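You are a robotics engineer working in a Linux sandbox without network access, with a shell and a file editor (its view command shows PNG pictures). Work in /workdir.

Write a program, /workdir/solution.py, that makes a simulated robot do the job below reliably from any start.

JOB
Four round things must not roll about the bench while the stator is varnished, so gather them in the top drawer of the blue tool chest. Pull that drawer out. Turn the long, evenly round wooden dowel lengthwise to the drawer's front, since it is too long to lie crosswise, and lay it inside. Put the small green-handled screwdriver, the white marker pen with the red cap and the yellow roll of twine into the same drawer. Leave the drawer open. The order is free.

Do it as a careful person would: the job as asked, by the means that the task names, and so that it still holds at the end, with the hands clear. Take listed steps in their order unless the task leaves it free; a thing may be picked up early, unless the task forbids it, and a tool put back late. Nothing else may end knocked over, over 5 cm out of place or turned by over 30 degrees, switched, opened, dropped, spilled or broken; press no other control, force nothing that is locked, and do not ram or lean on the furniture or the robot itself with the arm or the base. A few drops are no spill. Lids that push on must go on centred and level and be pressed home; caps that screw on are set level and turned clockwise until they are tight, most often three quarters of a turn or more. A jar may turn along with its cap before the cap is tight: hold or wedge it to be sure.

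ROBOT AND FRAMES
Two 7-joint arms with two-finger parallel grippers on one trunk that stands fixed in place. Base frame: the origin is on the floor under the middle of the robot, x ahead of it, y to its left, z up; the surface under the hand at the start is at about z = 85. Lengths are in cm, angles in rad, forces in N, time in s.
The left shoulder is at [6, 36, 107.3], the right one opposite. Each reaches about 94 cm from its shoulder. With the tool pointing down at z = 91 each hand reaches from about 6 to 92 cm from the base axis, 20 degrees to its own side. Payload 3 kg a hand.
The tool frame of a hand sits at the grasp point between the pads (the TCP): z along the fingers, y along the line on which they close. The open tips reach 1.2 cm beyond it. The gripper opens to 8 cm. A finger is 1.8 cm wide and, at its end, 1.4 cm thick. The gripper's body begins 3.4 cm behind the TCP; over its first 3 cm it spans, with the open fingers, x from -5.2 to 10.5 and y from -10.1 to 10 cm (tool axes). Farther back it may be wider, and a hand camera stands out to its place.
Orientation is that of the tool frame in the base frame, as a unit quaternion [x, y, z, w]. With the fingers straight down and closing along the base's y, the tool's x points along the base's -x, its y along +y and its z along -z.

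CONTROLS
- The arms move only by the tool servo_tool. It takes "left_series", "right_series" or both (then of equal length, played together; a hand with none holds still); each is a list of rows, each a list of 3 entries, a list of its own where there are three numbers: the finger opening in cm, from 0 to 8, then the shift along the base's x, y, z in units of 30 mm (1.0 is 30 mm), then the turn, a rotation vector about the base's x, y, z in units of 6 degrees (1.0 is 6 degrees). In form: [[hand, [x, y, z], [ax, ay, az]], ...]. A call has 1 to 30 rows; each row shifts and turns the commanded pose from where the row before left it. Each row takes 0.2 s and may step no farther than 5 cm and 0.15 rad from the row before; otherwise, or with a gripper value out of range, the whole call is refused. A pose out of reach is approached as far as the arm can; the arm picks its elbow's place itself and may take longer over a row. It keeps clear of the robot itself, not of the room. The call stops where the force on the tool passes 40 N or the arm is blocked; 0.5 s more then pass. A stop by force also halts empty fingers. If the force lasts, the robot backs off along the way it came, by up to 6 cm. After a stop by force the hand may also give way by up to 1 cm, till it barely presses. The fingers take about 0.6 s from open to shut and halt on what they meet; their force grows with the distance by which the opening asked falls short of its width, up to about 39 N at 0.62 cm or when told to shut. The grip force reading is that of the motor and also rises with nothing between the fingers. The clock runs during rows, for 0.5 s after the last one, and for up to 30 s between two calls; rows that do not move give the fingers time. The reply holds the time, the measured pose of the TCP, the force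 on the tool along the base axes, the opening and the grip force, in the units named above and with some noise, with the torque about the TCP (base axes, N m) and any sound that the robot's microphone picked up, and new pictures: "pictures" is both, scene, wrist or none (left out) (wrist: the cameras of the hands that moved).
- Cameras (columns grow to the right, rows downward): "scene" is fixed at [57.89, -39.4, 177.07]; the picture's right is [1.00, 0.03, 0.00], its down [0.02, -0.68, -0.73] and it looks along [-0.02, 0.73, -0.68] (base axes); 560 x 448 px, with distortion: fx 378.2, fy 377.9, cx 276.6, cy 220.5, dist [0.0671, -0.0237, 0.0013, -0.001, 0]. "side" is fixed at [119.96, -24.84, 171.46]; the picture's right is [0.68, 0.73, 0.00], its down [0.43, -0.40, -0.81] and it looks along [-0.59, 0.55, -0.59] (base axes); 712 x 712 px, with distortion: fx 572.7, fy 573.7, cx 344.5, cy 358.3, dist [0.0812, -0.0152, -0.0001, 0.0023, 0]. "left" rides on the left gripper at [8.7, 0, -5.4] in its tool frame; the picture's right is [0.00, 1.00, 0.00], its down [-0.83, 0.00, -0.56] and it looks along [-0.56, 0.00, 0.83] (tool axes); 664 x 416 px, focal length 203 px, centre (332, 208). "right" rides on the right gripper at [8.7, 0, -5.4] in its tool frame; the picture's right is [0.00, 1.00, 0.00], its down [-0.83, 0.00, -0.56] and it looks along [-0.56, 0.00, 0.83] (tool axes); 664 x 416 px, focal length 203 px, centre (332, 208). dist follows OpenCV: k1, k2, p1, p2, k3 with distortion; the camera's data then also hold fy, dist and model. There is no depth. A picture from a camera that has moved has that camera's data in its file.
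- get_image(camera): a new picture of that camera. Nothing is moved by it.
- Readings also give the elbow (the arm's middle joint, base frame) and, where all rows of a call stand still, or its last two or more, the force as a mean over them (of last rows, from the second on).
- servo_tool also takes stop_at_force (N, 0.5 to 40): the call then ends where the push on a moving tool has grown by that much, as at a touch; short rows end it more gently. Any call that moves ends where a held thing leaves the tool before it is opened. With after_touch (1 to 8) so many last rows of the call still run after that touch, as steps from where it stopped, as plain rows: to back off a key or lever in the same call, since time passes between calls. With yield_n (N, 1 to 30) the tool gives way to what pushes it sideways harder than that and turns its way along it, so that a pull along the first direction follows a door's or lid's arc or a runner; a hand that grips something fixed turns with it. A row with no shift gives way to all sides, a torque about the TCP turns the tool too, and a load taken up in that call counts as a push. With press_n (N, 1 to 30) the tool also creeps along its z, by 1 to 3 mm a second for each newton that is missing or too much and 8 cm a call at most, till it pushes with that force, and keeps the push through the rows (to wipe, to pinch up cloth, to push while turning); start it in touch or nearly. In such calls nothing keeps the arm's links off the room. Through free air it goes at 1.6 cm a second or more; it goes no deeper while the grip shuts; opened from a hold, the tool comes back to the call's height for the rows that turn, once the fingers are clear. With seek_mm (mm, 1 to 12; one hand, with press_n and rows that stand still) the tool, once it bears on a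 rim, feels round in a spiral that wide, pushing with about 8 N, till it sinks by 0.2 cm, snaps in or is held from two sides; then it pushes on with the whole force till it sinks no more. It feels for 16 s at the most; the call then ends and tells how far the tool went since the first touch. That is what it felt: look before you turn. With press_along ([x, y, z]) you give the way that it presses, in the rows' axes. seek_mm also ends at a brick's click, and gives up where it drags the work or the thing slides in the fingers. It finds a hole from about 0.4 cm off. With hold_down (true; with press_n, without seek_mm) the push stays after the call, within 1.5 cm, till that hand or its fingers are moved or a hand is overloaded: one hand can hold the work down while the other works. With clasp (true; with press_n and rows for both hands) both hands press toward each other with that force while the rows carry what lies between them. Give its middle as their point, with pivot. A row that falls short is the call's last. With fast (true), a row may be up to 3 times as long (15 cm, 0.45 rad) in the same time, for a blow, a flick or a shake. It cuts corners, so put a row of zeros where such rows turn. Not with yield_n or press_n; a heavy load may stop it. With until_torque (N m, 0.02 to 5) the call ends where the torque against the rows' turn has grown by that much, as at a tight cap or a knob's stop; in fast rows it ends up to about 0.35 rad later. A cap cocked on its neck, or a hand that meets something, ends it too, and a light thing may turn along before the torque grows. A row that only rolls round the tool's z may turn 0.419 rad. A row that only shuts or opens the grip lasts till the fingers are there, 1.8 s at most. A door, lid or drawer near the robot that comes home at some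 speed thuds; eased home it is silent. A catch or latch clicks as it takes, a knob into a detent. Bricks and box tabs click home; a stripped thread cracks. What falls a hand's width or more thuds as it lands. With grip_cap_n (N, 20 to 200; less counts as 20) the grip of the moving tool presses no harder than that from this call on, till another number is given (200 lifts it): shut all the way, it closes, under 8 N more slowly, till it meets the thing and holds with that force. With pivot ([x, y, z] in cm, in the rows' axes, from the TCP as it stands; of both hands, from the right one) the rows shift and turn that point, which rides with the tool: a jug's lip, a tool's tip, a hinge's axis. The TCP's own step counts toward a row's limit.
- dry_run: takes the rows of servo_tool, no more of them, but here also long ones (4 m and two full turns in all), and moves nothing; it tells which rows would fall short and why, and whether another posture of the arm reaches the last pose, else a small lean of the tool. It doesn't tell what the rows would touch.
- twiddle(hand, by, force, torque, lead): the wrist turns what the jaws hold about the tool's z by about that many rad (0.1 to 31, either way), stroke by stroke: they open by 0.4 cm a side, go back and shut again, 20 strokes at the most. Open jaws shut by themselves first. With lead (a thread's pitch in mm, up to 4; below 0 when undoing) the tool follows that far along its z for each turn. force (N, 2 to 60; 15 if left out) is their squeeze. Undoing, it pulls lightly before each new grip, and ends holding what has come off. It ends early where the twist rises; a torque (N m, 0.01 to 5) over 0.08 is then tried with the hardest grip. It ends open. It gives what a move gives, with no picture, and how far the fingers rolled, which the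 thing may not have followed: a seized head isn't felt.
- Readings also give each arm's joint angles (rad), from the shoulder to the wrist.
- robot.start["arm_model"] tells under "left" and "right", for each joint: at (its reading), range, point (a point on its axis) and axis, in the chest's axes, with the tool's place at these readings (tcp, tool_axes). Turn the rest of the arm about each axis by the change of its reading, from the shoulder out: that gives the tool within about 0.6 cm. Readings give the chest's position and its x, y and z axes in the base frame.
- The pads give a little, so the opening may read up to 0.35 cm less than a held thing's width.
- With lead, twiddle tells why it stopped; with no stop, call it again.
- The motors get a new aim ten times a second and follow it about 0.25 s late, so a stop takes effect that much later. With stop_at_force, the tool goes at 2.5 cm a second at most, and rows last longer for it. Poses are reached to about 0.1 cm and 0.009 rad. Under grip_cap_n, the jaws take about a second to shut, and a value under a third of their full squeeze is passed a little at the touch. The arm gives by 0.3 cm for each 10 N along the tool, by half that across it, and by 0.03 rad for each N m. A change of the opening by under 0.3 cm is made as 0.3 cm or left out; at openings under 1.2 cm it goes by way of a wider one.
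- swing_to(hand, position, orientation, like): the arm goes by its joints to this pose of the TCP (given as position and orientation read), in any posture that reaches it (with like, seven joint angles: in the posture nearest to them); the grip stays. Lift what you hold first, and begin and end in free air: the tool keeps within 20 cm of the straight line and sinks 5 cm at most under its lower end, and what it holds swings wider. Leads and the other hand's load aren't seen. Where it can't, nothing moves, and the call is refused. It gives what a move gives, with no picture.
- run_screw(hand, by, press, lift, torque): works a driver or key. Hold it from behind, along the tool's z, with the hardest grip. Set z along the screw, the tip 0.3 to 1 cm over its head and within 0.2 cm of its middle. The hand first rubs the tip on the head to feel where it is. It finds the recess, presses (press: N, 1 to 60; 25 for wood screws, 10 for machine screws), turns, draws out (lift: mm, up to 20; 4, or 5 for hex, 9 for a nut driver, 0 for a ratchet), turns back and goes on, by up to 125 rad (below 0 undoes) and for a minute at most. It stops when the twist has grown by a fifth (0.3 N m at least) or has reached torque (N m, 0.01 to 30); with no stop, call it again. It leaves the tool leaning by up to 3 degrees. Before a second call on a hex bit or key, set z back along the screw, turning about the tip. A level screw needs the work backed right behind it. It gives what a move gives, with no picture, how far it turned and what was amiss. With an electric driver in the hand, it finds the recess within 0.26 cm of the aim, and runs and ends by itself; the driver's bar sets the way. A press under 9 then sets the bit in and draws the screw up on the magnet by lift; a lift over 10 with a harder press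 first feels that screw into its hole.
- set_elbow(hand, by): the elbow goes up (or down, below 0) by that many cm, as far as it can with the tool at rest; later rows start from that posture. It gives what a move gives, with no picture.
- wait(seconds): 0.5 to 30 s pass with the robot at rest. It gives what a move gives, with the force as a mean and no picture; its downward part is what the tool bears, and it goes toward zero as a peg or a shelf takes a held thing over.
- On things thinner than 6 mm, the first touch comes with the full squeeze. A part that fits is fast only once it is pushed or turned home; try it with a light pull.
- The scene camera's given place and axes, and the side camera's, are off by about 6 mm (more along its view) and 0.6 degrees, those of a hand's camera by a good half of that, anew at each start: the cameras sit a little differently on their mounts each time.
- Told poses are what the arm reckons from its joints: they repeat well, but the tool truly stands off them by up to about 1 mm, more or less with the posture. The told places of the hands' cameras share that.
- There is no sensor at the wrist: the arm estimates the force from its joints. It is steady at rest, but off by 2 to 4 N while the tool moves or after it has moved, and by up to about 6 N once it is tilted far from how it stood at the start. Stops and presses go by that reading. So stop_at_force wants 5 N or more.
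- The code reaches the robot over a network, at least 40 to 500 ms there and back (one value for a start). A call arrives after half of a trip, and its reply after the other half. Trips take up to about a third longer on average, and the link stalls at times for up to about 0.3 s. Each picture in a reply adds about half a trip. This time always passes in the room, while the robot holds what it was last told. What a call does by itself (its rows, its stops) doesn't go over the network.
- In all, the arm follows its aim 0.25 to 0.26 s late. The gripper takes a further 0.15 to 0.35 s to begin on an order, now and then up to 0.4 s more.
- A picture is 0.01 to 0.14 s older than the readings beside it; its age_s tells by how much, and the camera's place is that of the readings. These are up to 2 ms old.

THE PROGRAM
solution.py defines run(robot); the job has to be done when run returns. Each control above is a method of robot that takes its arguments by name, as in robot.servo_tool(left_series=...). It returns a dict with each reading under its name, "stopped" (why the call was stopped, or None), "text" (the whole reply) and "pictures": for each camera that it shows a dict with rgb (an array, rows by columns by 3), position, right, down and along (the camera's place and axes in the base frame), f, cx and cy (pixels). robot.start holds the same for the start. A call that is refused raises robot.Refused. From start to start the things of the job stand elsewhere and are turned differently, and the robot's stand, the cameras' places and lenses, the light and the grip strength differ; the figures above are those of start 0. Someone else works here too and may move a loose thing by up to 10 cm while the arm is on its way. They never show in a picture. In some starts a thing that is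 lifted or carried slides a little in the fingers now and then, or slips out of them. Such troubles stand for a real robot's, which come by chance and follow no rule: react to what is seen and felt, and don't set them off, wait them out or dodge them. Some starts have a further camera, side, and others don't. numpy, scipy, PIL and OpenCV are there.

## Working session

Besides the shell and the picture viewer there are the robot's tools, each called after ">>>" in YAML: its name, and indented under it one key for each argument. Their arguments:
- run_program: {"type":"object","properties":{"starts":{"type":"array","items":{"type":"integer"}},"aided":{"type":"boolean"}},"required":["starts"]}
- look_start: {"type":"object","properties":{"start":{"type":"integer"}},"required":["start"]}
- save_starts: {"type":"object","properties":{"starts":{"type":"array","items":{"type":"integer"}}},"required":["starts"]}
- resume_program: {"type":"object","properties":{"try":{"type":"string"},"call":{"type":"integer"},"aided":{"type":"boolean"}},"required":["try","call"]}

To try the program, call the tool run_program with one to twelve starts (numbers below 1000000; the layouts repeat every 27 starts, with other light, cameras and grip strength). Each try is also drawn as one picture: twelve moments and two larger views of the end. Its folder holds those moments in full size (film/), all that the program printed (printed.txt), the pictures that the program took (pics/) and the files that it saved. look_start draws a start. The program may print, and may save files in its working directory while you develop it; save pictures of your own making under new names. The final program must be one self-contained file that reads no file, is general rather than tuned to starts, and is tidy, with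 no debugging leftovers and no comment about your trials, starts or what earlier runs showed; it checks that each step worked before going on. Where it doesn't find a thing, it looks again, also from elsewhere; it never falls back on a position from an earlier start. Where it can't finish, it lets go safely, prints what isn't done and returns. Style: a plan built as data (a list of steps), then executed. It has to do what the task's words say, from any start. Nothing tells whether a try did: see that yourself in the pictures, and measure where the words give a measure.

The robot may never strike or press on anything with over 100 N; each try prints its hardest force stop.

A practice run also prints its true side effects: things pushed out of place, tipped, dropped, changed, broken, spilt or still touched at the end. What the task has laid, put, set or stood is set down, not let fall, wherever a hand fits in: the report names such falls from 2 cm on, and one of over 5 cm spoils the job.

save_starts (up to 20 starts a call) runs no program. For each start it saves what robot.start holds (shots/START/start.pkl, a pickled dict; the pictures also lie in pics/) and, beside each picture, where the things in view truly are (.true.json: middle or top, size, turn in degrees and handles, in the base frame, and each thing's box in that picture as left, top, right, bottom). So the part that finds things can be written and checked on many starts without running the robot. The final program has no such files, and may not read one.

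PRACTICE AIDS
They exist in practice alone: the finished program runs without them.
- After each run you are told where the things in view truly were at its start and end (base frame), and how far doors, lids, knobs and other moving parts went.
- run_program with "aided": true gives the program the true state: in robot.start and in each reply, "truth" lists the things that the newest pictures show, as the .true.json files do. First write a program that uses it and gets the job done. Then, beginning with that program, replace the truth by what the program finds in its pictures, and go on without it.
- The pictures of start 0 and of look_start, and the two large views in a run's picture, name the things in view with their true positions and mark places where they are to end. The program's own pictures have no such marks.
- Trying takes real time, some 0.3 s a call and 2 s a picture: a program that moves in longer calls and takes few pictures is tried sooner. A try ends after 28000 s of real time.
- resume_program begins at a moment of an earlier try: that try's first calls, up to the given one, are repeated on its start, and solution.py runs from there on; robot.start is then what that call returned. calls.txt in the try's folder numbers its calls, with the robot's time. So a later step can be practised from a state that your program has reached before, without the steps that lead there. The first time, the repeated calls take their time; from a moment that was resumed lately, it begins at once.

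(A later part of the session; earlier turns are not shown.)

>>> run_program:
  starts: [7,21,24,2,4,15,17,10]
  aided: true

```text
start 7: the program ran to its end; ended at 576 s after 197 calls; force stops 0; side effects: none; picture: runs/008_start7/film.png
truly, at the start (base frame, cm): top tool chest drawer middle [69.9, 68.2, 108.0], slid to 0.0 (shut 0.0, open 17.5); wooden dowel middle [58.3, 31.5, 86.3], turned 58.0 degrees; small screwdriver middle [54.1, 9.4, 86.1], turned 92.0 degrees; marker pen middle [38.4, 13.7, 85.9], turned 109.0 degrees; lacing twine roll middle [61.9, 26.9, 87.7], turned -116.0 degrees
truly, at the end (base frame, cm): top tool chest drawer middle [60.8, 53.3, 108.0], slid to 17.5 (shut 0.0, open 17.5); wooden dowel middle [66.2, 50.3, 108.3], turned -31.0 degrees; top tool chest drawer inside top [63.7, 58.1, 107.0], turned -31.0 degrees; small screwdriver middle [49.5, 66.9, 108.0], turned 59.0 degrees; marker pen middle [52.2, 62.6, 107.9], turned -121.0 degrees; lacing twine roll middle [65.7, 26.7, 87.7], turned -99.0 degrees; second tool chest drawer middle [69.9, 68.2, 102.4], slid to 0.0 (shut 0.0, open 17.5); third tool chest drawer middle [69.9, 68.2, 96.8], slid to 0.0 (shut 0.0, open 17.5); bottom tool chest drawer middle [69.7, 68.0, 90.2], slid to 0.0 (shut 0.0, open 17.5); slot insulation sheet middle [47.9, 46.5, 85.0], its own corners [[32.2, 51.0, 85.0], [33.9, 38.0, 85.1], [63.7, 42.0, 85.0], [61.9, 54.9, 85.0]], 100% lying open
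truly, parts that move: top tool chest drawer slides from 0 (shut) to 175 (open) mm: 0 at the start, 0 to 175 on the way, 175 at the end; second tool chest drawer slides from 0 (shut) to 175 (open) mm: 0 at the start, 0 to 0 on the way, 0 at the end; third tool chest drawer slides from 0 (shut) to 175 (open) mm: 0 at the start, 0 to 0 on the way, 0 at the end; diagonal pliers handle turns from 0 (shut) to 32 (open) degrees: 0 at the start, 0 to 0 on the way, 0 at the end; varnish brush bristles turns from -40 (shut) to 40 (open) degrees: 0.1 at the start, 0.1 to 0.1 on the way, 0.1 at the end; bottom tool chest drawer slides from 0 (shut) to 175 (open) mm: 0 at the start, 0 to 0 on the way, 0 at the end; black steel box lid turns from 0 (shut) to 110 (open) degrees: -0 at the start, -0 to -0 on the way, -0 at the end
the fingers missed the roll of twine
the fingers missed the roll of twine
the fingers missed the roll of twine
the fingers missed the roll of twine

start 21: the program ran to its end; ended at 632 s after 208 calls; force stops 0; side effects: none; picture: runs/008_start21/film.png
truly, at the start (base frame, cm): top tool chest drawer middle [84.9, 58.2, 108.0], slid to 0.0 (shut 0.0, open 17.5); wooden dowel middle [73.2, 21.5, 86.3], turned 58.0 degrees; small screwdriver middle [58.7, -3.3, 86.1], turned 154.0 degrees; marker pen middle [56.7, 10.8, 85.9], turned 75.0 degrees; lacing twine roll middle [76.9, 16.9, 87.7], turned -116.0 degrees
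truly, at the end (base frame, cm): top tool chest drawer middle [75.8, 43.2, 108.0], slid to 17.5 (shut 0.0, open 17.5); wooden dowel middle [78.3, 41.9, 108.3], turned 149.0 degrees; top tool chest drawer inside top [78.7, 48.1, 107.0], turned -31.0 degrees; small screwdriver middle [64.4, 56.7, 108.0], turned 59.0 degrees; marker pen middle [67.3, 52.5, 107.9], turned -121.0 degrees; lacing twine roll middle [77.0, 17.0, 87.7], turned -117.0 degrees; third tool chest drawer middle [84.9, 58.2, 96.8], slid to 0.0 (shut 0.0, open 17.5); bottom tool chest drawer middle [84.7, 58.0, 90.2], slid to 0.0 (shut 0.0, open 17.5); slot insulation sheet middle [62.9, 36.5, 85.0], its own corners [[47.2, 41.0, 85.0], [48.9, 28.0, 85.1], [78.7, 32.0, 85.0], [76.9, 44.9, 85.0]], 100% lying open; sleeving offcut middle [55.5, 32.9, 85.3], turned 152.0 degrees; sleeving offcut middle [61.0, 27.6, 85.1], turned -77.0 degrees
truly, parts that move: top tool chest drawer slides from 0 (shut) to 175 (open) mm: 0 at the start, 0 to 175 on the way, 175 at the end; second tool chest drawer slides from 0 (shut) to 175 (open) mm: 0 at the start, 0 to 0 on the way, 0 at the end; third tool chest drawer slides from 0 (shut) to 175 (open) mm: 0 at the start, 0 to 0 on the way, 0 at the end; bottom tool chest drawer slides from 0 (shut) to 175 (open) mm: 0 at the start, 0 to 0 on the way, 0 at the end; diagonal pliers handle turns from 0 (shut) to 32 (open) degrees: 0 at the start, 0 to 0 on the way, 0 at the end; black steel box lid turns from 0 (shut) to 110 (open) degrees: -0 at the start, -0 to -0 on the way, -0 at the end
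the marker pen has moved
the fingers missed the roll of twine
the fingers missed the roll of twine
the fingers missed the roll of twine
the fingers missed the roll of twine

start 24: the program ran to its end; ended at 572 s after 179 calls; force stops 0; side effects: none; picture: runs/008_start24/film.png
truly, at the start (base frame, cm): top tool chest drawer middle [84.9, 58.2, 108.0], slid to 0.0 (shut 0.0, open 17.5); wooden dowel middle [73.2, 21.5, 86.3], turned 58.0 degrees; small screwdriver middle [47.5, -20.4, 86.1], turned 96.0 degrees; marker pen middle [52.2, 5.9, 85.9], turned -24.0 degrees; lacing twine roll middle [76.9, 16.9, 87.7], turned -116.0 degrees
truly, at the end (base frame, cm): top tool chest drawer middle [75.8, 43.2, 108.0], slid to 17.5 (shut 0.0, open 17.5); wooden dowel middle [77.9, 41.9, 108.3], turned 148.0 degrees; top tool chest drawer inside top [78.7, 48.1, 107.0], turned -31.0 degrees; small screwdriver middle [64.3, 56.9, 108.0], turned 68.0 degrees; marker pen middle [67.7, 52.0, 107.9], turned -121.0 degrees; lacing twine roll middle [77.4, 17.7, 87.7], turned -115.0 degrees; third tool chest drawer middle [84.9, 58.2, 96.8], slid to 0.0 (shut 0.0, open 17.5); bottom tool chest drawer middle [84.7, 58.0, 90.2], slid to 0.0 (shut 0.0, open 17.5); slot insulation sheet middle [62.9, 36.5, 85.0], its own corners [[47.2, 41.0, 85.0], [48.9, 28.0, 85.1], [78.7, 32.0, 85.0], [76.9, 44.9, 85.0]], 100% lying open; sleeving offcut middle [55.5, 32.9, 85.3], turned 152.0 degrees; sleeving offcut middle [61.0, 27.6, 85.1], turned -77.0 degrees
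truly, parts that move: top tool chest drawer slides from 0 (shut) to 175 (open) mm: 0 at the start, 0 to 175 on the way, 175 at the end; second tool chest drawer slides from 0 (shut) to 175 (open) mm: 0 at the start, 0 to 0 on the way, 0 at the end; third tool chest drawer slides from 0 (shut) to 175 (open) mm: 0 at the start, 0 to 0 on the way, 0 at the end; bottom tool chest drawer slides from 0 (shut) to 175 (open) mm: 0 at the start, 0 to 0 on the way, 0 at the end; varnish brush bristles turns from -40 (shut) to 40 (open) degrees: 0.1 at the start, 0.1 to 0.1 on the way, 0.1 at the end; diagonal pliers handle turns from 0 (shut) to 32 (open) degrees: 0 at the start, 0 to 0 on the way, 0 at the end; black steel box lid turns from 0 (shut) to 110 (open) degrees: -0 at the start, -0 to -0 on the way, -0 at the end
the fingers missed the roll of twine
the fingers missed the roll of twine
the fingers missed the roll of twine
the fingers missed the roll of twine

start 2: the program ran to its end; ended at 456 s after 177 calls; force stops 0; side effects: none; picture: runs/008_start2/film.png
truly, at the start (base frame, cm): top tool chest drawer middle [74.8, 68.2, 108.0], slid to 0.0 (shut 0.0, open 17.5); wooden dowel middle [63.2, 31.5, 86.3], turned 58.0 degrees; small screwdriver middle [46.7, 11.7, 86.1], turned 30.0 degrees; marker pen middle [45.0, 30.1, 85.9], turned 180.0 degrees; lacing twine roll middle [66.9, 26.9, 87.7], turned -116.0 degrees; varnish tin middle [49.9, -4.3, 91.5], turned -90.0 degrees
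truly, at the end (base frame, cm): top tool chest drawer middle [66.5, 54.4, 108.0], slid to 16.19 (shut 0.0, open 17.5); wooden dowel middle [70.8, 50.3, 108.3], turned 149.0 degrees; top tool chest drawer inside top [69.4, 59.3, 107.0], turned -31.0 degrees; small screwdriver middle [55.2, 68.7, 108.0], turned 60.0 degrees; marker pen middle [57.8, 63.8, 107.9], turned -121.0 degrees; lacing twine roll middle [66.9, 26.8, 87.7], turned -117.0 degrees; second tool chest drawer middle [74.8, 68.2, 102.4], slid to 0.0 (shut 0.0, open 17.5); third tool chest drawer middle [74.8, 68.2, 96.8], slid to 0.0 (shut 0.0, open 17.5); bottom tool chest drawer middle [74.7, 68.0, 90.2], slid to 0.0 (shut 0.0, open 17.5); slot insulation sheet middle [52.9, 46.5, 85.0], its own corners [[37.2, 51.0, 85.0], [38.9, 38.0, 85.1], [68.7, 42.0, 85.0], [66.9, 55.0, 85.0]], 100% lying open
truly, parts that move: top tool chest drawer slides from 0 (shut) to 175 (open) mm: 0 at the start, 0 to 175 on the way, 161.9 at the end; second tool chest drawer slides from 0 (shut) to 175 (open) mm: 0 at the start, 0 to 0 on the way, 0 at the end; varnish brush bristles turns from -40 (shut) to 40 (open) degrees: 0.1 at the start, 0.1 to 0.1 on the way, 0.1 at the end; diagonal pliers handle turns from 0 (shut) to 32 (open) degrees: 0 at the start, 0 to 0 on the way, 0 at the end; third tool chest drawer slides from 0 (shut) to 175 (open) mm: 0 at the start, 0 to 0 on the way, 0 at the end; bottom tool chest drawer slides from 0 (shut) to 175 (open) mm: 0 at the start, 0 to 0 on the way, 0 at the end; black steel box lid turns from 0 (shut) to 110 (open) degrees: -0 at the start, -0 to -0 on the way, -0 at the end
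the fingers missed the roll of twine
the fingers missed the roll of twine
the fingers missed the roll of twine
the fingers missed the roll of twine

start 4: the program ran to its end; ended at 443 s after 176 calls; force stops 0; side effects: none; picture: runs/008_start4/film.png
truly, at the start (base frame, cm): top tool chest drawer middle [74.9, 73.2, 108.0], slid to 0.0 (shut 0.0, open 17.5); wooden dowel middle [63.3, 36.5, 86.3], turned 58.0 degrees; small screwdriver middle [49.2, 14.8, 86.1], turned 49.0 degrees; marker pen middle [42.1, 34.2, 85.9], turned 68.0 degrees; lacing twine roll middle [66.9, 31.9, 87.7], turned -116.0 degrees; varnish tin middle [49.9, 0.6, 91.5], turned -90.0 degrees
truly, at the end (base frame, cm): top tool chest drawer middle [65.8, 58.2, 108.0], slid to 17.5 (shut 0.0, open 17.5); wooden dowel middle [71.2, 55.7, 108.3], turned 149.0 degrees; top tool chest drawer inside top [68.7, 63.1, 107.0], turned -31.0 degrees; small screwdriver middle [53.8, 72.1, 108.0], turned 71.0 degrees; marker pen middle [57.1, 67.8, 107.9], turned 59.0 degrees; lacing twine roll middle [67.4, 32.6, 87.7], turned -117.0 degrees; second tool chest drawer middle [74.9, 73.2, 102.4], slid to 0.0 (shut 0.0, open 17.5); third tool chest drawer middle [74.9, 73.2, 96.8], slid to 0.0 (shut 0.0, open 17.5); bottom tool chest drawer middle [74.7, 73.0, 90.2], slid to 0.0 (shut 0.0, open 17.5); slot insulation sheet middle [52.9, 51.5, 85.0], its own corners [[37.2, 56.0, 85.0], [38.9, 43.0, 85.1], [68.7, 47.0, 85.0], [66.9, 59.9, 85.0]], 100% lying open; sleeving offcut middle [51.0, 42.6, 85.1], turned -77.0 degrees
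truly, parts that move: top tool chest drawer slides from 0 (shut) to 175 (open) mm: 0 at the start, 0 to 175 on the way, 175 at the end; varnish brush bristles turns from -40 (shut) to 40 (open) degrees: 0.1 at the start, 0.1 to 0.1 on the way, 0.1 at the end; diagonal pliers handle turns from 0 (shut) to 32 (open) degrees: 0 at the start, 0 to 0 on the way, 0 at the end; second tool chest drawer slides from 0 (shut) to 175 (open) mm: 0 at the start, 0 to 0 on the way, 0 at the end; third tool chest drawer slides from 0 (shut) to 175 (open) mm: 0 at the start, 0 to 0 on the way, 0 at the end; bottom tool chest drawer slides from 0 (shut) to 175 (open) mm: 0 at the start, 0 to 0 on the way, 0 at the end; black steel box lid turns from 0 (shut) to 110 (open) degrees: -0 at the start, -0 to -0 on the way, -0 at the end
the fingers missed the roll of twine
the fingers missed the roll of twine
the fingers missed the roll of twine
the fingers missed the roll of twine

start 15: the program ran to its end; ended at 164 s after 68 calls; force stops 0; side effects: green screwdriver is still touched; picture: runs/008_start15/film.png
truly, at the start (base frame, cm): top tool chest drawer middle [74.8, 68.2, 108.0], slid to 0.0 (shut 0.0, open 17.5); wooden dowel middle [63.2, 31.5, 86.3], turned 58.0 degrees; small screwdriver middle [51.7, 10.0, 86.1], turned 60.0 degrees; marker pen middle [42.2, 28.1, 85.9], turned 36.0 degrees; lacing twine roll middle [66.9, 26.9, 87.7], turned -116.0 degrees
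truly, at the end (base frame, cm): top tool chest drawer middle [65.9, 53.5, 108.0], slid to 17.25 (shut 0.0, open 17.5); wooden dowel middle [63.2, 31.5, 86.3], turned 58.0 degrees; top tool chest drawer inside top [68.9, 58.4, 107.0], turned -31.0 degrees; small screwdriver middle [53.4, 15.9, 119.4], turned -20.0 degrees; marker pen middle [42.2, 28.1, 85.9], turned 36.0 degrees; lacing twine roll middle [66.9, 26.9, 87.7], turned -116.0 degrees; varnish tin middle [49.9, -4.3, 91.5], turned -90.0 degrees; sleeving offcut middle [50.9, 37.6, 85.1], turned -77.0 degrees; sleeving offcut middle [45.5, 42.9, 85.3], turned 152.0 degrees; diagonal pliers handle middle [65.2, -3.9, 85.7], turned to 0.0 degrees (shut 0.0, open 32.0)
truly, parts that move: top tool chest drawer slides from 0 (shut) to 175 (open) mm: 0 at the start, 0 to 175 on the way, 172.5 at the end; second tool chest drawer slides from 0 (shut) to 175 (open) mm: 0 at the start, 0 to 0 on the way, 0 at the end; diagonal pliers handle turns from 0 (shut) to 32 (open) degrees: 0 at the start, 0 to 0 on the way, 0 at the end; third tool chest drawer slides from 0 (shut) to 175 (open) mm: 0 at the start, 0 to 0 on the way, 0 at the end; bottom tool chest drawer slides from 0 (shut) to 175 (open) mm: 0 at the start, 0 to 0 on the way, 0 at the end
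the screwdriver met something on its way down
CRASH

start 17: the program ran to its end; ended at 401 s after 176 calls; force stops 0; side effects: none; picture: runs/008_start17/film.png
truly, at the start (base frame, cm): top tool chest drawer middle [74.8, 68.2, 108.0], slid to 0.0 (shut 0.0, open 17.5); wooden dowel middle [63.2, 31.5, 86.3], turned 58.0 degrees; small screwdriver middle [55.3, 7.8, 86.1], turned 22.0 degrees; marker pen middle [48.1, 23.8, 85.9], turned -120.0 degrees; lacing twine roll middle [66.9, 26.9, 87.7], turned -116.0 degrees
truly, at the end (base frame, cm): top tool chest drawer middle [66.4, 54.3, 108.0], slid to 16.28 (shut 0.0, open 17.5); wooden dowel middle [70.7, 50.2, 108.3], turned 147.0 degrees; top tool chest drawer inside top [69.4, 59.2, 107.0], turned -31.0 degrees; small screwdriver middle [55.3, 67.8, 108.0], turned 58.0 degrees; marker pen middle [57.7, 63.6, 107.9], turned -122.0 degrees; lacing twine roll middle [66.9, 26.5, 87.7], turned -117.0 degrees; second tool chest drawer middle [74.8, 68.2, 102.4], slid to 0.0 (shut 0.0, open 17.5); third tool chest drawer middle [74.8, 68.2, 96.8], slid to 0.0 (shut 0.0, open 17.5); bottom tool chest drawer middle [74.7, 68.0, 90.2], slid to 0.0 (shut 0.0, open 17.5); slot insulation sheet middle [52.9, 46.5, 85.0], its own corners [[37.2, 51.0, 85.0], [38.9, 38.0, 85.1], [68.7, 42.0, 85.0], [66.9, 55.0, 85.0]], 100% lying open
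truly, parts that move: top tool chest drawer slides from 0 (shut) to 175 (open) mm: 0 at the start, 0 to 175 on the way, 162.8 at the end; second tool chest drawer slides from 0 (shut) to 175 (open) mm: 0 at the start, 0 to 0 on the way, 0 at the end; varnish brush bristles turns from -40 (shut) to 40 (open) degrees: 0.1 at the start, 0.1 to 0.1 on the way, 0.1 at the end; diagonal pliers handle turns from 0 (shut) to 32 (open) degrees: 0 at the start, 0 to 0 on the way, 0 at the end; third tool chest drawer slides from 0 (shut) to 175 (open) mm: 0 at the start, 0 to 0 on the way, 0 at the end; bottom tool chest drawer slides from 0 (shut) to 175 (open) mm: 0 at the start, 0 to 0 on the way, 0 at the end; black steel box lid turns from 0 (shut) to 110 (open) degrees: -0 at the start, -0 to -0 on the way, -0 at the end
the fingers missed the roll of twine
the fingers missed the roll of twine
the fingers missed the roll of twine
the fingers missed the roll of twine

start 10: the program ran to its end; ended at 386 s after 161 calls; force stops 0; side effects: none; picture: runs/008_start10/film.png
truly, at the start (base frame, cm): top tool chest drawer middle [79.8, 63.2, 108.0], slid to 0.0 (shut 0.0, open 17.5); wooden dowel middle [68.2, 26.5, 86.3], turned 58.0 degrees; small screwdriver middle [61.2, 4.2, 86.1], turned -151.0 degrees; marker pen middle [44.4, 18.0, 85.9], turned 135.0 degrees; lacing twine roll middle [71.9, 21.9, 87.7], turned -116.0 degrees
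truly, at the end (base frame, cm): top tool chest drawer middle [70.8, 48.3, 108.0], slid to 17.5 (shut 0.0, open 17.5); wooden dowel middle [74.0, 46.4, 108.3], turned 148.0 degrees; top tool chest drawer inside top [73.7, 53.1, 107.0], turned -31.0 degrees; small screwdriver middle [59.0, 62.0, 108.0], turned 58.0 degrees; marker pen middle [61.5, 57.9, 107.9], turned -121.0 degrees; lacing twine roll middle [71.9, 21.9, 87.7], turned -116.0 degrees; second tool chest drawer middle [79.8, 63.2, 102.4], slid to 0.0 (shut 0.0, open 17.5); third tool chest drawer middle [79.8, 63.2, 96.8], slid to 0.0 (shut 0.0, open 17.5); bottom tool chest drawer middle [79.7, 63.0, 90.2], slid to 0.0 (shut 0.0, open 17.5); slot insulation sheet middle [57.9, 41.5, 85.0], its own corners [[42.2, 46.0, 85.0], [43.9, 33.0, 85.1], [73.7, 37.0, 85.0], [71.9, 50.0, 85.0]], 100% lying open; sleeving offcut middle [55.9, 32.6, 85.1], turned -77.0 degrees; sleeving offcut middle [50.5, 37.9, 85.3], turned 152.0 degrees
truly, parts that move: top tool chest drawer slides from 0 (shut) to 175 (open) mm: 0 at the start, 0 to 175 on the way, 175 at the end; diagonal pliers handle turns from 0 (shut) to 32 (open) degrees: 0 at the start, 0 to 0 on the way, 0 at the end; second tool chest drawer slides from 0 (shut) to 175 (open) mm: 0 at the start, 0 to 0 on the way, 0 at the end; third tool chest drawer slides from 0 (shut) to 175 (open) mm: 0 at the start, 0 to 0 on the way, 0 at the end; bottom tool chest drawer slides from 0 (shut) to 175 (open) mm: 0 at the start, 0 to 0 on the way, 0 at the end; black steel box lid turns from 0 (shut) to 110 (open) degrees: -0 at the start, -0 to -0 on the way, -0 at the end
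the roll of twine has moved
the roll of twine has moved
the roll of twine has moved
the roll of twine has moved
```

```bash
cd /workdir/dev && ls && wc -l p*.py && cat p0_head.py p1_view.py
```

```text
base.py
build.sh
camio.py
clean.py
common.py
ex1.py
ex2.py
ex3.py
lg.sh
lib.py
mv.py
o1
o2
p0_head.py
p1_view.py
p2_find.py
p3_arm.py
p4_plan.py
p5_job.py
p9_debug.py
pk.sh
t1.py
t10.py
t2.py
t3.py
t4.py
t5.py
t6.py
t7.py
t8.py
t9.py
tile.py
  148 p0_head.py
  255 p1_view.py
  360 p2_find.py
  104 p3_arm.py
  276 p4_plan.py
  222 p5_job.py
   95 p9_debug.py
 1460 total
"""Gather the dowel, the screwdriver, the marker and the twine in the top drawer of the tool chest.

The left arm does the work and its hand camera does the seeing; the right arm is parked aside.
Lengths are in cm, forces in N, and everything is in the base frame unless it says otherwise.
"""
import copy
import heapq
from dataclasses import dataclass, replace
from functools import lru_cache, partial
from itertools import product
from typing import Callable

import cv2
import numpy as np
from scipy import ndimage, optimize
from scipy.spatial.transform import Rotation

UP = np.array([0.0, 0.0, 1.0])
BENCH_Z = 85.0
CARRY_Z = BENCH_Z + 35.0
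CAMERA_IN_TOOL = np.array([8.7, 0.0, -5.4])
TOOL_IN_CAMERA = np.array([[0, 1, 0], [-0.828, 0, -0.561], [-0.561, 0, 0.828]])
WIDE_OPEN = 8.0


class Trouble(Exception):
    """A step did not work out."""


# ---------------------------------------------------------------- geometry

def unit(v):
    v = np.asarray(v, float)
    return v / np.linalg.norm(v)


def heading(angle):
    return np.array([np.cos(angle), np.sin(angle), 0.0])


def bearing(v):
    return float(np.arctan2(v[1], v[0]))


def wrap(angle):
    return (angle + np.pi) % (2 * np.pi) - np.pi


def turn(axis, angle):
    return cv2.Rodrigues(np.asarray(axis, float) * angle)[0]


def turn_between(a, b):
    """The rotation vector that takes frame a to frame b."""
    return Rotation.from_matrix(b @ a.T).as_rotvec()


def frame(z, x):
    z = unit(z)
    x = unit(x - z * (x @ z))
    return np.column_stack([x, np.cross(z, x), z])


def pointing_down(camera_side, lean=0.0):
    """Fingers down with the camera toward camera_side, the fingertips leaning that way by lean."""
    return frame(-UP * np.cos(lean) + camera_side * np.sin(lean), camera_side)


def at_height(p, z):
    return np.array([p[0], p[1], z])


@dataclass(frozen=True, eq=False)
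class Pose:
    """A place and orientation of the tool."""
    position: np.ndarray
    axes: np.ndarray

    def shifted(self, shift):
        return Pose(self.position + shift, self.axes)

    def at_height(self, z):
        return Pose(at_height(self.position, z), self.axes)

    def backed(self, distance):
        return self.shifted(-distance * self.axes[:, 2])

    def turned(self, rotation, about):
        return Pose(about + rotation @ (self.position - about), rotation @ self.axes)

    def world(self, points):
        return self.position + points @ self.axes.T

    def carry(self, held):
        """A thing given in tool axes, in the base frame."""
        return held.moved(self.position, self.axes)

    def take(self, thing):
        """A thing given in the base frame, in tool axes."""
        return thing.moved(-self.position @ self.axes, self.axes.T)

    def near(self, other, distance, angle):
        return (np.linalg.norm(self.position - other.position) < distance
                and np.linalg.norm(turn_between(self.axes, other.axes)) < angle)


def box_points(box, step):
    """Points on the faces of a box given as (low, high) for each of its three axes."""
    axes = [np.linspace(lo, hi, max(2, int(np.ceil((hi - lo) / step)) + 1)) for lo, hi in box]
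    points = np.array(list(product(*axes)))
    return points[np.isclose(points[:, :, None], np.array(box)).any(axis=(1, 2))]


def box_distance(points, box):
    beyond = [np.maximum(lo - points[..., i], points[..., i] - hi) for i, (lo, hi) in enumerate(box)]
    return np.sqrt(sum(np.maximum(d, 0) ** 2 for d in beyond)) + np.minimum(np.max(beyond, axis=0), 0)


# ---------------------------------------------------------------- the hand's shape, in tool axes

FINGERTIP = 1.2
PALM = 3.4
HAND_BOXES = [
    ((-2.1, 2.1), (-10.2, 10.2), (-6.0, -PALM)),
    ((-3.0, 3.0), (-10.2, 10.2), (-11.0, -6.0)),
    ((-5.4, -3.0), (-1.8, 1.8), (-7.8, -4.2)),
    ((7.3, 11.3), (-1.8, 1.8), (-8.0, -4.5)),
    ((3.0, 7.3), (-1.8, 1.8), (-9.5, -6.5)),
    ((-3.0, 3.0), (-9.8, 9.8), (-15.5, -11.0)),
]


def finger_boxes(gap):
    boxes = []
    for width, inner, outer, depth in ((0.9, 0.0, 1.45, (-0.7, FINGERTIP)), (1.0, 0.3, 1.8, (-1.7, -0.7)),
                                       (1.1, 0.6, 2.1, (-2.9, -1.7)), (1.1, 0.8, 2.6, (-PALM, -2.9))):
        boxes.append(((-width, width), (gap / 2 + inner, gap / 2 + outer), depth))
        boxes.append(((-width, width), (-gap / 2 - outer, -gap / 2 - inner), depth))
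    return boxes


BODY_POINTS = np.vstack([box_points(box, 1.1) for box in HAND_BOXES])


@lru_cache(maxsize=None)
def finger_points(gap):
    return np.vstack([box_points(box, 0.7) for box in finger_boxes(gap)])


# ---------------------------------------------------------------- pictures

# Hue (degrees), chroma and log brightness of a colour, each as the limits (none, full, full, none).
COLOURS = {
    "wood": ((42, 52, 68, 75), (0.11, 0.22, 0.45, 0.6), (-1.9, -1.4, 0.2, 0.5)),
    "yellow": ((62, 71, 102, 115), (0.1, 0.22, 0.7, 0.9), (-1.2, -0.6, 2, 3)),
    "green": ((120, 135, 190, 205), (0.08, 0.22, 8, 9), None),
    "red": ((-30, -18, 20, 32), (0.15, 0.45, 8, 9), None),
    "white": (None, (-2, -1, 0.16, 0.25), (-0.15, 0.2, 2, 3)),
    "blue": ((200, 212, 255, 268), (0.15, 0.4, 8, 9), None),
    "dark": (None, (-2, -1, 0.2, 0.35), (-9, -8, -0.55, -0.25)),
    "metal": (None, (-2, -1, 0.16, 0.25), (-0.7, -0.3, 2, 3)),
}


class Grid:
    """A level grid of cells; rows run along its first axis."""

    def __init__(self, middle, half_size, cell, angle=0.0):
        self.middle = at_height(middle, 0.0)
        self.cell = cell
        self.axes = np.array([heading(angle), heading(angle + np.pi / 2)])
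        self.shape = tuple(int(2 * h / cell) + 1 for h in half_size)
        self.half = (np.array(self.shape) - 1) / 2

    def point(self, index, z):
        return self.middle + (np.asarray(index) - self.half) * self.cell @ self.axes + z * UP

    def index(self, points):
        return (points - self.middle) @ self.axes.T / self.cell + self.half

    def points(self, z):
        return self.point(np.moveaxis(np.indices(self.shape), 0, -1), z)


class View:
    """A picture with its camera. gap is the finger opening if the camera rides on a hand."""

    def __init__(self, picture, gap=None, mounting_error=np.zeros(6)):
        self.picture, self.gap = picture, gap
        self.rgb = np.asarray(picture["rgb"], np.uint8)
        self.told_position = np.array(picture["position"], float)
        told_axes = np.column_stack([picture[k] for k in ("right", "down", "along")])
        self.told_axes = Rotation.from_matrix(told_axes).as_matrix()
        self.remount(mounting_error)
        self.focal = np.array([picture["f"], picture.get("fy", picture["f"])], float)
        self.centre = np.array([picture["cx"], picture["cy"]], float)
        self.lens = np.array(picture.get("dist", np.zeros(5)), float)
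        self.open_view = np.ones(self.rgb.shape[:2], np.uint8)
        if gap is not None:
            self.mask_hand()
        self.features, self.likenesses = None, {}

    def mask_hand(self):
        tool_axes = self.told_axes @ TOOL_IN_CAMERA
        tool = Pose(self.told_position - tool_axes @ CAMERA_IN_TOOL, tool_axes)
        for box in finger_boxes(self.gap) + [((-1.6, 1.6), (-14, 14), (-6, -PALM - 0.5))]:
            self.mask(tool.world(np.array(list(product(*[(lo - 0.25, hi + 0.25) for lo, hi in box])))))

    def mask(self, points):
        """Leave out what a convex body with these points hides."""
        pixels = self.project(points[(points - self.position) @ self.axes[:, 2] > 1])
        if len(pixels):
            cv2.fillConvexPoly(self.open_view, cv2.convexHull(pixels.astype(np.int32)), 0)

    def past(self, chest):
        """The view without the part that the chest hides."""
        view = copy.copy(self)
        view.open_view = self.open_view.copy()
        for box in chest.boxes():
            view.mask(chest.origin + box_points(box, 4.0) @ chest.axes.T)
        return view

    def balanced(self):
        """The picture scaled so that its large, nearly grey areas are grey and of brightness 1."""
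        image = self.rgb.astype(np.float32) + 4
        pixels = image[self.open_view > 0][::7]
        top = pixels.max(axis=1)
        dull = (top - pixels.min(axis=1)) / top
        usable = (top > 70) & (top < 250)
        if usable.sum() < 100:
            return image / 140
        grey = pixels[usable & (dull <= np.percentile(dull[usable], 60))]
        cast = np.median(grey / grey.mean(axis=1, keepdims=True), axis=0)
        return image / (cast * np.median(grey.mean(axis=1))).astype(np.float32)

    def likeness(self, colour):
        """For each pixel, from 0 to 1, how well it fits one of COLOURS."""
        if self.features is None:
            image = cv2.GaussianBlur(self.balanced(), (0, 0), 0.6)
            warm, yellow = np.log(image[..., 0] / image[..., 1]), np.log(image[..., 1] / image[..., 2])
            hue = (np.degrees(np.arctan2(yellow, warm)) + 70) % 360 - 70
            self.features = hue, np.hypot(warm, yellow), np.log(image.mean(axis=2))
        if colour not in self.likenesses:
            fits = [np.interp(feature, limits, [0, 1, 1, 0])
                    for feature, limits in zip(self.features, COLOURS[colour]) if limits]
            self.likenesses[colour] = np.prod(fits, axis=0).astype(np.float32)
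        return self.likenesses[colour]

    def remount(self, error):
        """Apply the mounting error: a shift and a rotation vector, in the camera's own axes."""
        self.position = self.told_position + self.told_axes @ error[:3]
        self.axes = self.told_axes @ cv2.Rodrigues(error[3:])[0]

    def project(self, points):
        seen = (points - self.position) @ self.axes
        flat = seen[..., :2] / np.maximum(seen[..., 2:], 0.1)
        if self.lens.any():
            r2 = np.minimum((flat ** 2).sum(axis=-1, keepdims=True), 2.0)
            flat = flat * (1 + self.lens[0] * r2 + self.lens[1] * r2 ** 2)
        return np.where(seen[..., 2:] > 0.1, flat * self.focal + self.centre, -1e4)

    def on_level(self, pixels, z):
        """Where the rays of these pixels of a hand camera meet the height z."""
        flat = (pixels - self.centre) / self.focal
        rays = np.concatenate([flat, np.ones_like(flat[..., :1])], axis=-1) @ self.axes.T
        return self.position + rays * (z - self.position[2]) / rays[..., 2:]

    def sample(self, image, points):
        """The image's values at a 2-D array of points, and which of the points are in view."""
        pixels = self.project(points).astype(np.float32)
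        values = cv2.remap(image, pixels, None, cv2.INTER_LINEAR)
        return values, cv2.remap(self.open_view, pixels, None, cv2.INTER_NEAREST) > 0

    def grey(self):
        return cv2.cvtColor(self.rgb, cv2.COLOR_RGB2GRAY).astype(np.float32)


def texture(grey, seen, sigma):
    """Local contrast alone, as an 8-bit image."""
    weight = seen.astype(np.float32)

    def mean(image):
        return cv2.GaussianBlur(image * weight, (0, 0), sigma) / (cv2.GaussianBlur(weight, (0, 0), sigma) + 1e-3)

    detail = grey - mean(grey)
    return np.clip(128 + 45 * weight * detail / np.sqrt(mean(detail ** 2) + 9), 0, 255).astype(np.uint8)


def neighbours(views, reach):
    """The pairs of views taken less than reach apart."""
    return [(a, b) for i, a in enumerate(views) for b in views[i + 1:]
            if 4 < np.linalg.norm(a.position - b.position) < reach]


def match_on_bench(a, b):
    """Pixels of the two views that show the same spots of the bench."""
    grid = Grid((a.position + b.position) / 2 + 10 * (a.axes[:, 2] + b.axes[:, 2]), (42, 42), 0.2)
    points = grid.points(BENCH_Z)
    images, common = [], np.ones(grid.shape, bool)
    for view in (a, b):
        grey, seen = view.sample(view.grey(), points)
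        common &= seen & (np.linalg.norm(points - view.position, axis=-1) < 68)
        images.append(texture(cv2.GaussianBlur(grey, (0, 0), 1.0), seen, 6))
    common = cv2.erode(common.astype(np.uint8), np.ones((21, 21), np.uint8))
    spots = cv2.goodFeaturesToTrack(images[0], 400, 0.05, 10, mask=common, blockSize=9)
    if spots is None:
        return np.zeros((0, 2)), np.zeros((0, 2))
    flow = dict(winSize=(21, 21), maxLevel=1)
    there, found, _ = cv2.calcOpticalFlowPyrLK(images[0], images[1], spots, None, **flow)
    back, _, misfit = cv2.calcOpticalFlowPyrLK(images[1], images[0], there, None, **flow)
    good = ((found[:, 0] > 0) & (np.linalg.norm(back - spots, axis=-1)[:, 0] < 0.3) & (misfit[:, 0] < 20)
            & (np.linalg.norm(there - spots, axis=-1)[:, 0] < 7))
    return tuple(view.project(grid.point(cells[good, 0, ::-1], BENCH_Z))
                 for view, cells in ((a, spots), (b, there)))


def calibrate(views):
    """The hand camera's mounting error, from overlapping views of the bench."""
    pairs = [(a, b, *match_on_bench(a, b)) for a, b in neighbours(views, 42)]
    if sum(len(pair[2]) for pair in pairs) < 200:
        return np.zeros(6)
    spread = np.array([0.3, 0.3, 0.6, 0.006, 0.006, 0.006])

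    def gaps(x):
        for view in views:
            view.remount(x * spread)
        return np.concatenate([(a.on_level(pa, BENCH_Z) - b.on_level(pb, BENCH_Z))[:, :2] for a, b, pa, pb in pairs])

    x = np.zeros(6)
    for scale in (0.4, 0.25, 0.15, 0.1, 0.1, 0.1):
        weight = 0.15 / scale / (1 + (gaps(x) ** 2).sum(axis=1, keepdims=True) / scale ** 2)
        x = optimize.least_squares(lambda v: np.append(gaps(v) * weight, v), x, max_nfev=4).x
    return x * spread


def stereo_points(a, b):
    """Points on the surfaces that two views from about the same height both show."""
    base = b.position - a.position
    length, along = np.linalg.norm(base), unit(base)
    axes = frame(-UP + along * along[2], along)
    focal, half, levels = 180.0, 300, 96
    u, v = np.meshgrid(np.arange(-half - levels, half), np.arange(-half, half))
    rays = np.stack([u / focal, v / focal, np.ones(u.shape)], axis=-1) @ axes.T
    images, masks = [], []
    for view in (a, b):
        grey, seen = view.sample(view.grey(), view.position + rays)
        images.append(grey.astype(np.uint8))
        masks.append(ndimage.binary_erosion(seen, iterations=4))
    least = int(focal * length / (a.position[2] - BENCH_Z + 4))
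    matcher = cv2.StereoSGBM_create(least, levels, 5, P1=200, P2=1200, disp12MaxDiff=1, preFilterCap=31,
                                    uniquenessRatio=12, speckleWindowSize=50, speckleRange=1,
                                    mode=cv2.STEREO_SGBM_MODE_HH4)
    shift = matcher.compute(*images).astype(np.float32) / 16
    rows, columns = np.indices(shift.shape, np.float32)
    good = (shift > least + 0.5) & masks[0]
    good &= cv2.remap(masks[1].astype(np.uint8), columns - shift, rows, cv2.INTER_NEAREST) > 0
    left = images[0].astype(np.float32)
    right = cv2.remap(images[1], columns - shift, rows, cv2.INTER_LINEAR).astype(np.float32)
    slopes = [cv2.Sobel(image, cv2.CV_32F, 1, 0) for image in (left, right)]
    cross, power_a, power_b = (cv2.blur(slopes[i] * slopes[j], (5, 5)) for i, j in ((0, 1), (0, 0), (1, 1)))
    good &= cross > 0.65 * np.sqrt((power_a + 150) * (power_b + 150))
    return a.position + rays[good] * (focal * length / shift[good])[:, None]


class Relief:
    """How high things stand above the bench, as far as several pairs of views agree on it."""

    TALLEST = 30

    def __init__(self, views):
        self.grid = Grid((60, 10), (45, 70), 0.5)
        maps = [self.height_map(stereo_points(*pair)) for a, b in neighbours(views, 19) for pair in ((a, b), (b, a))]
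        maps = np.sort(maps + [np.full(self.grid.shape, -9.0)] * 5, axis=0)
        agreed = (maps[4:] - maps[:-4] < 0.4 + 0.08 * maps[4:]) & (maps[2:-2] > 4)
        tall = np.where(agreed, maps[2:-2], 0).max(axis=0)
        count = (maps > -9).sum(axis=0)
        usual = np.take_along_axis(maps, (-1 - count // 2)[None], axis=0)[0] * (count >= 4)
        heights = np.maximum(tall, np.where(usual > 0.8, usual, 0))
        self.heights = ndimage.grey_opening(heights, (2, 2))
        self.field = None

    def height_map(self, points):
        index = np.round(self.grid.index(points)).astype(int)
        heights = points[:, 2] - BENCH_Z
        good = ((index >= 0) & (index < self.grid.shape)).all(axis=1) & (heights < self.TALLEST)
        result = np.full(self.grid.shape, -9.0)
        np.maximum.at(result, tuple(index[good].T), heights[good])
        return result

    def leave_out(self, body, margin):
        """Drop what belongs to a body whose shape is known."""
        tops = self.grid.points(BENCH_Z) + self.heights[..., None] * UP
        self.heights[body.distance(tops) < margin] = 0
        self.field = None

    def distance(self, points):
        cell = self.grid.cell
        if self.field is None:
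            free = np.arange(cell / 2, self.TALLEST + 15, cell) > self.heights[..., None]
            free[0, 0, 0] = False
            self.field = ndimage.distance_transform_edt(free, sampling=cell).astype(np.float32) - cell / 2
        index = np.column_stack([self.grid.index(points), (points[:, 2] - BENCH_Z) / cell - 0.5])
        return ndimage.map_coordinates(self.field, index.T, order=1, mode="nearest")
```

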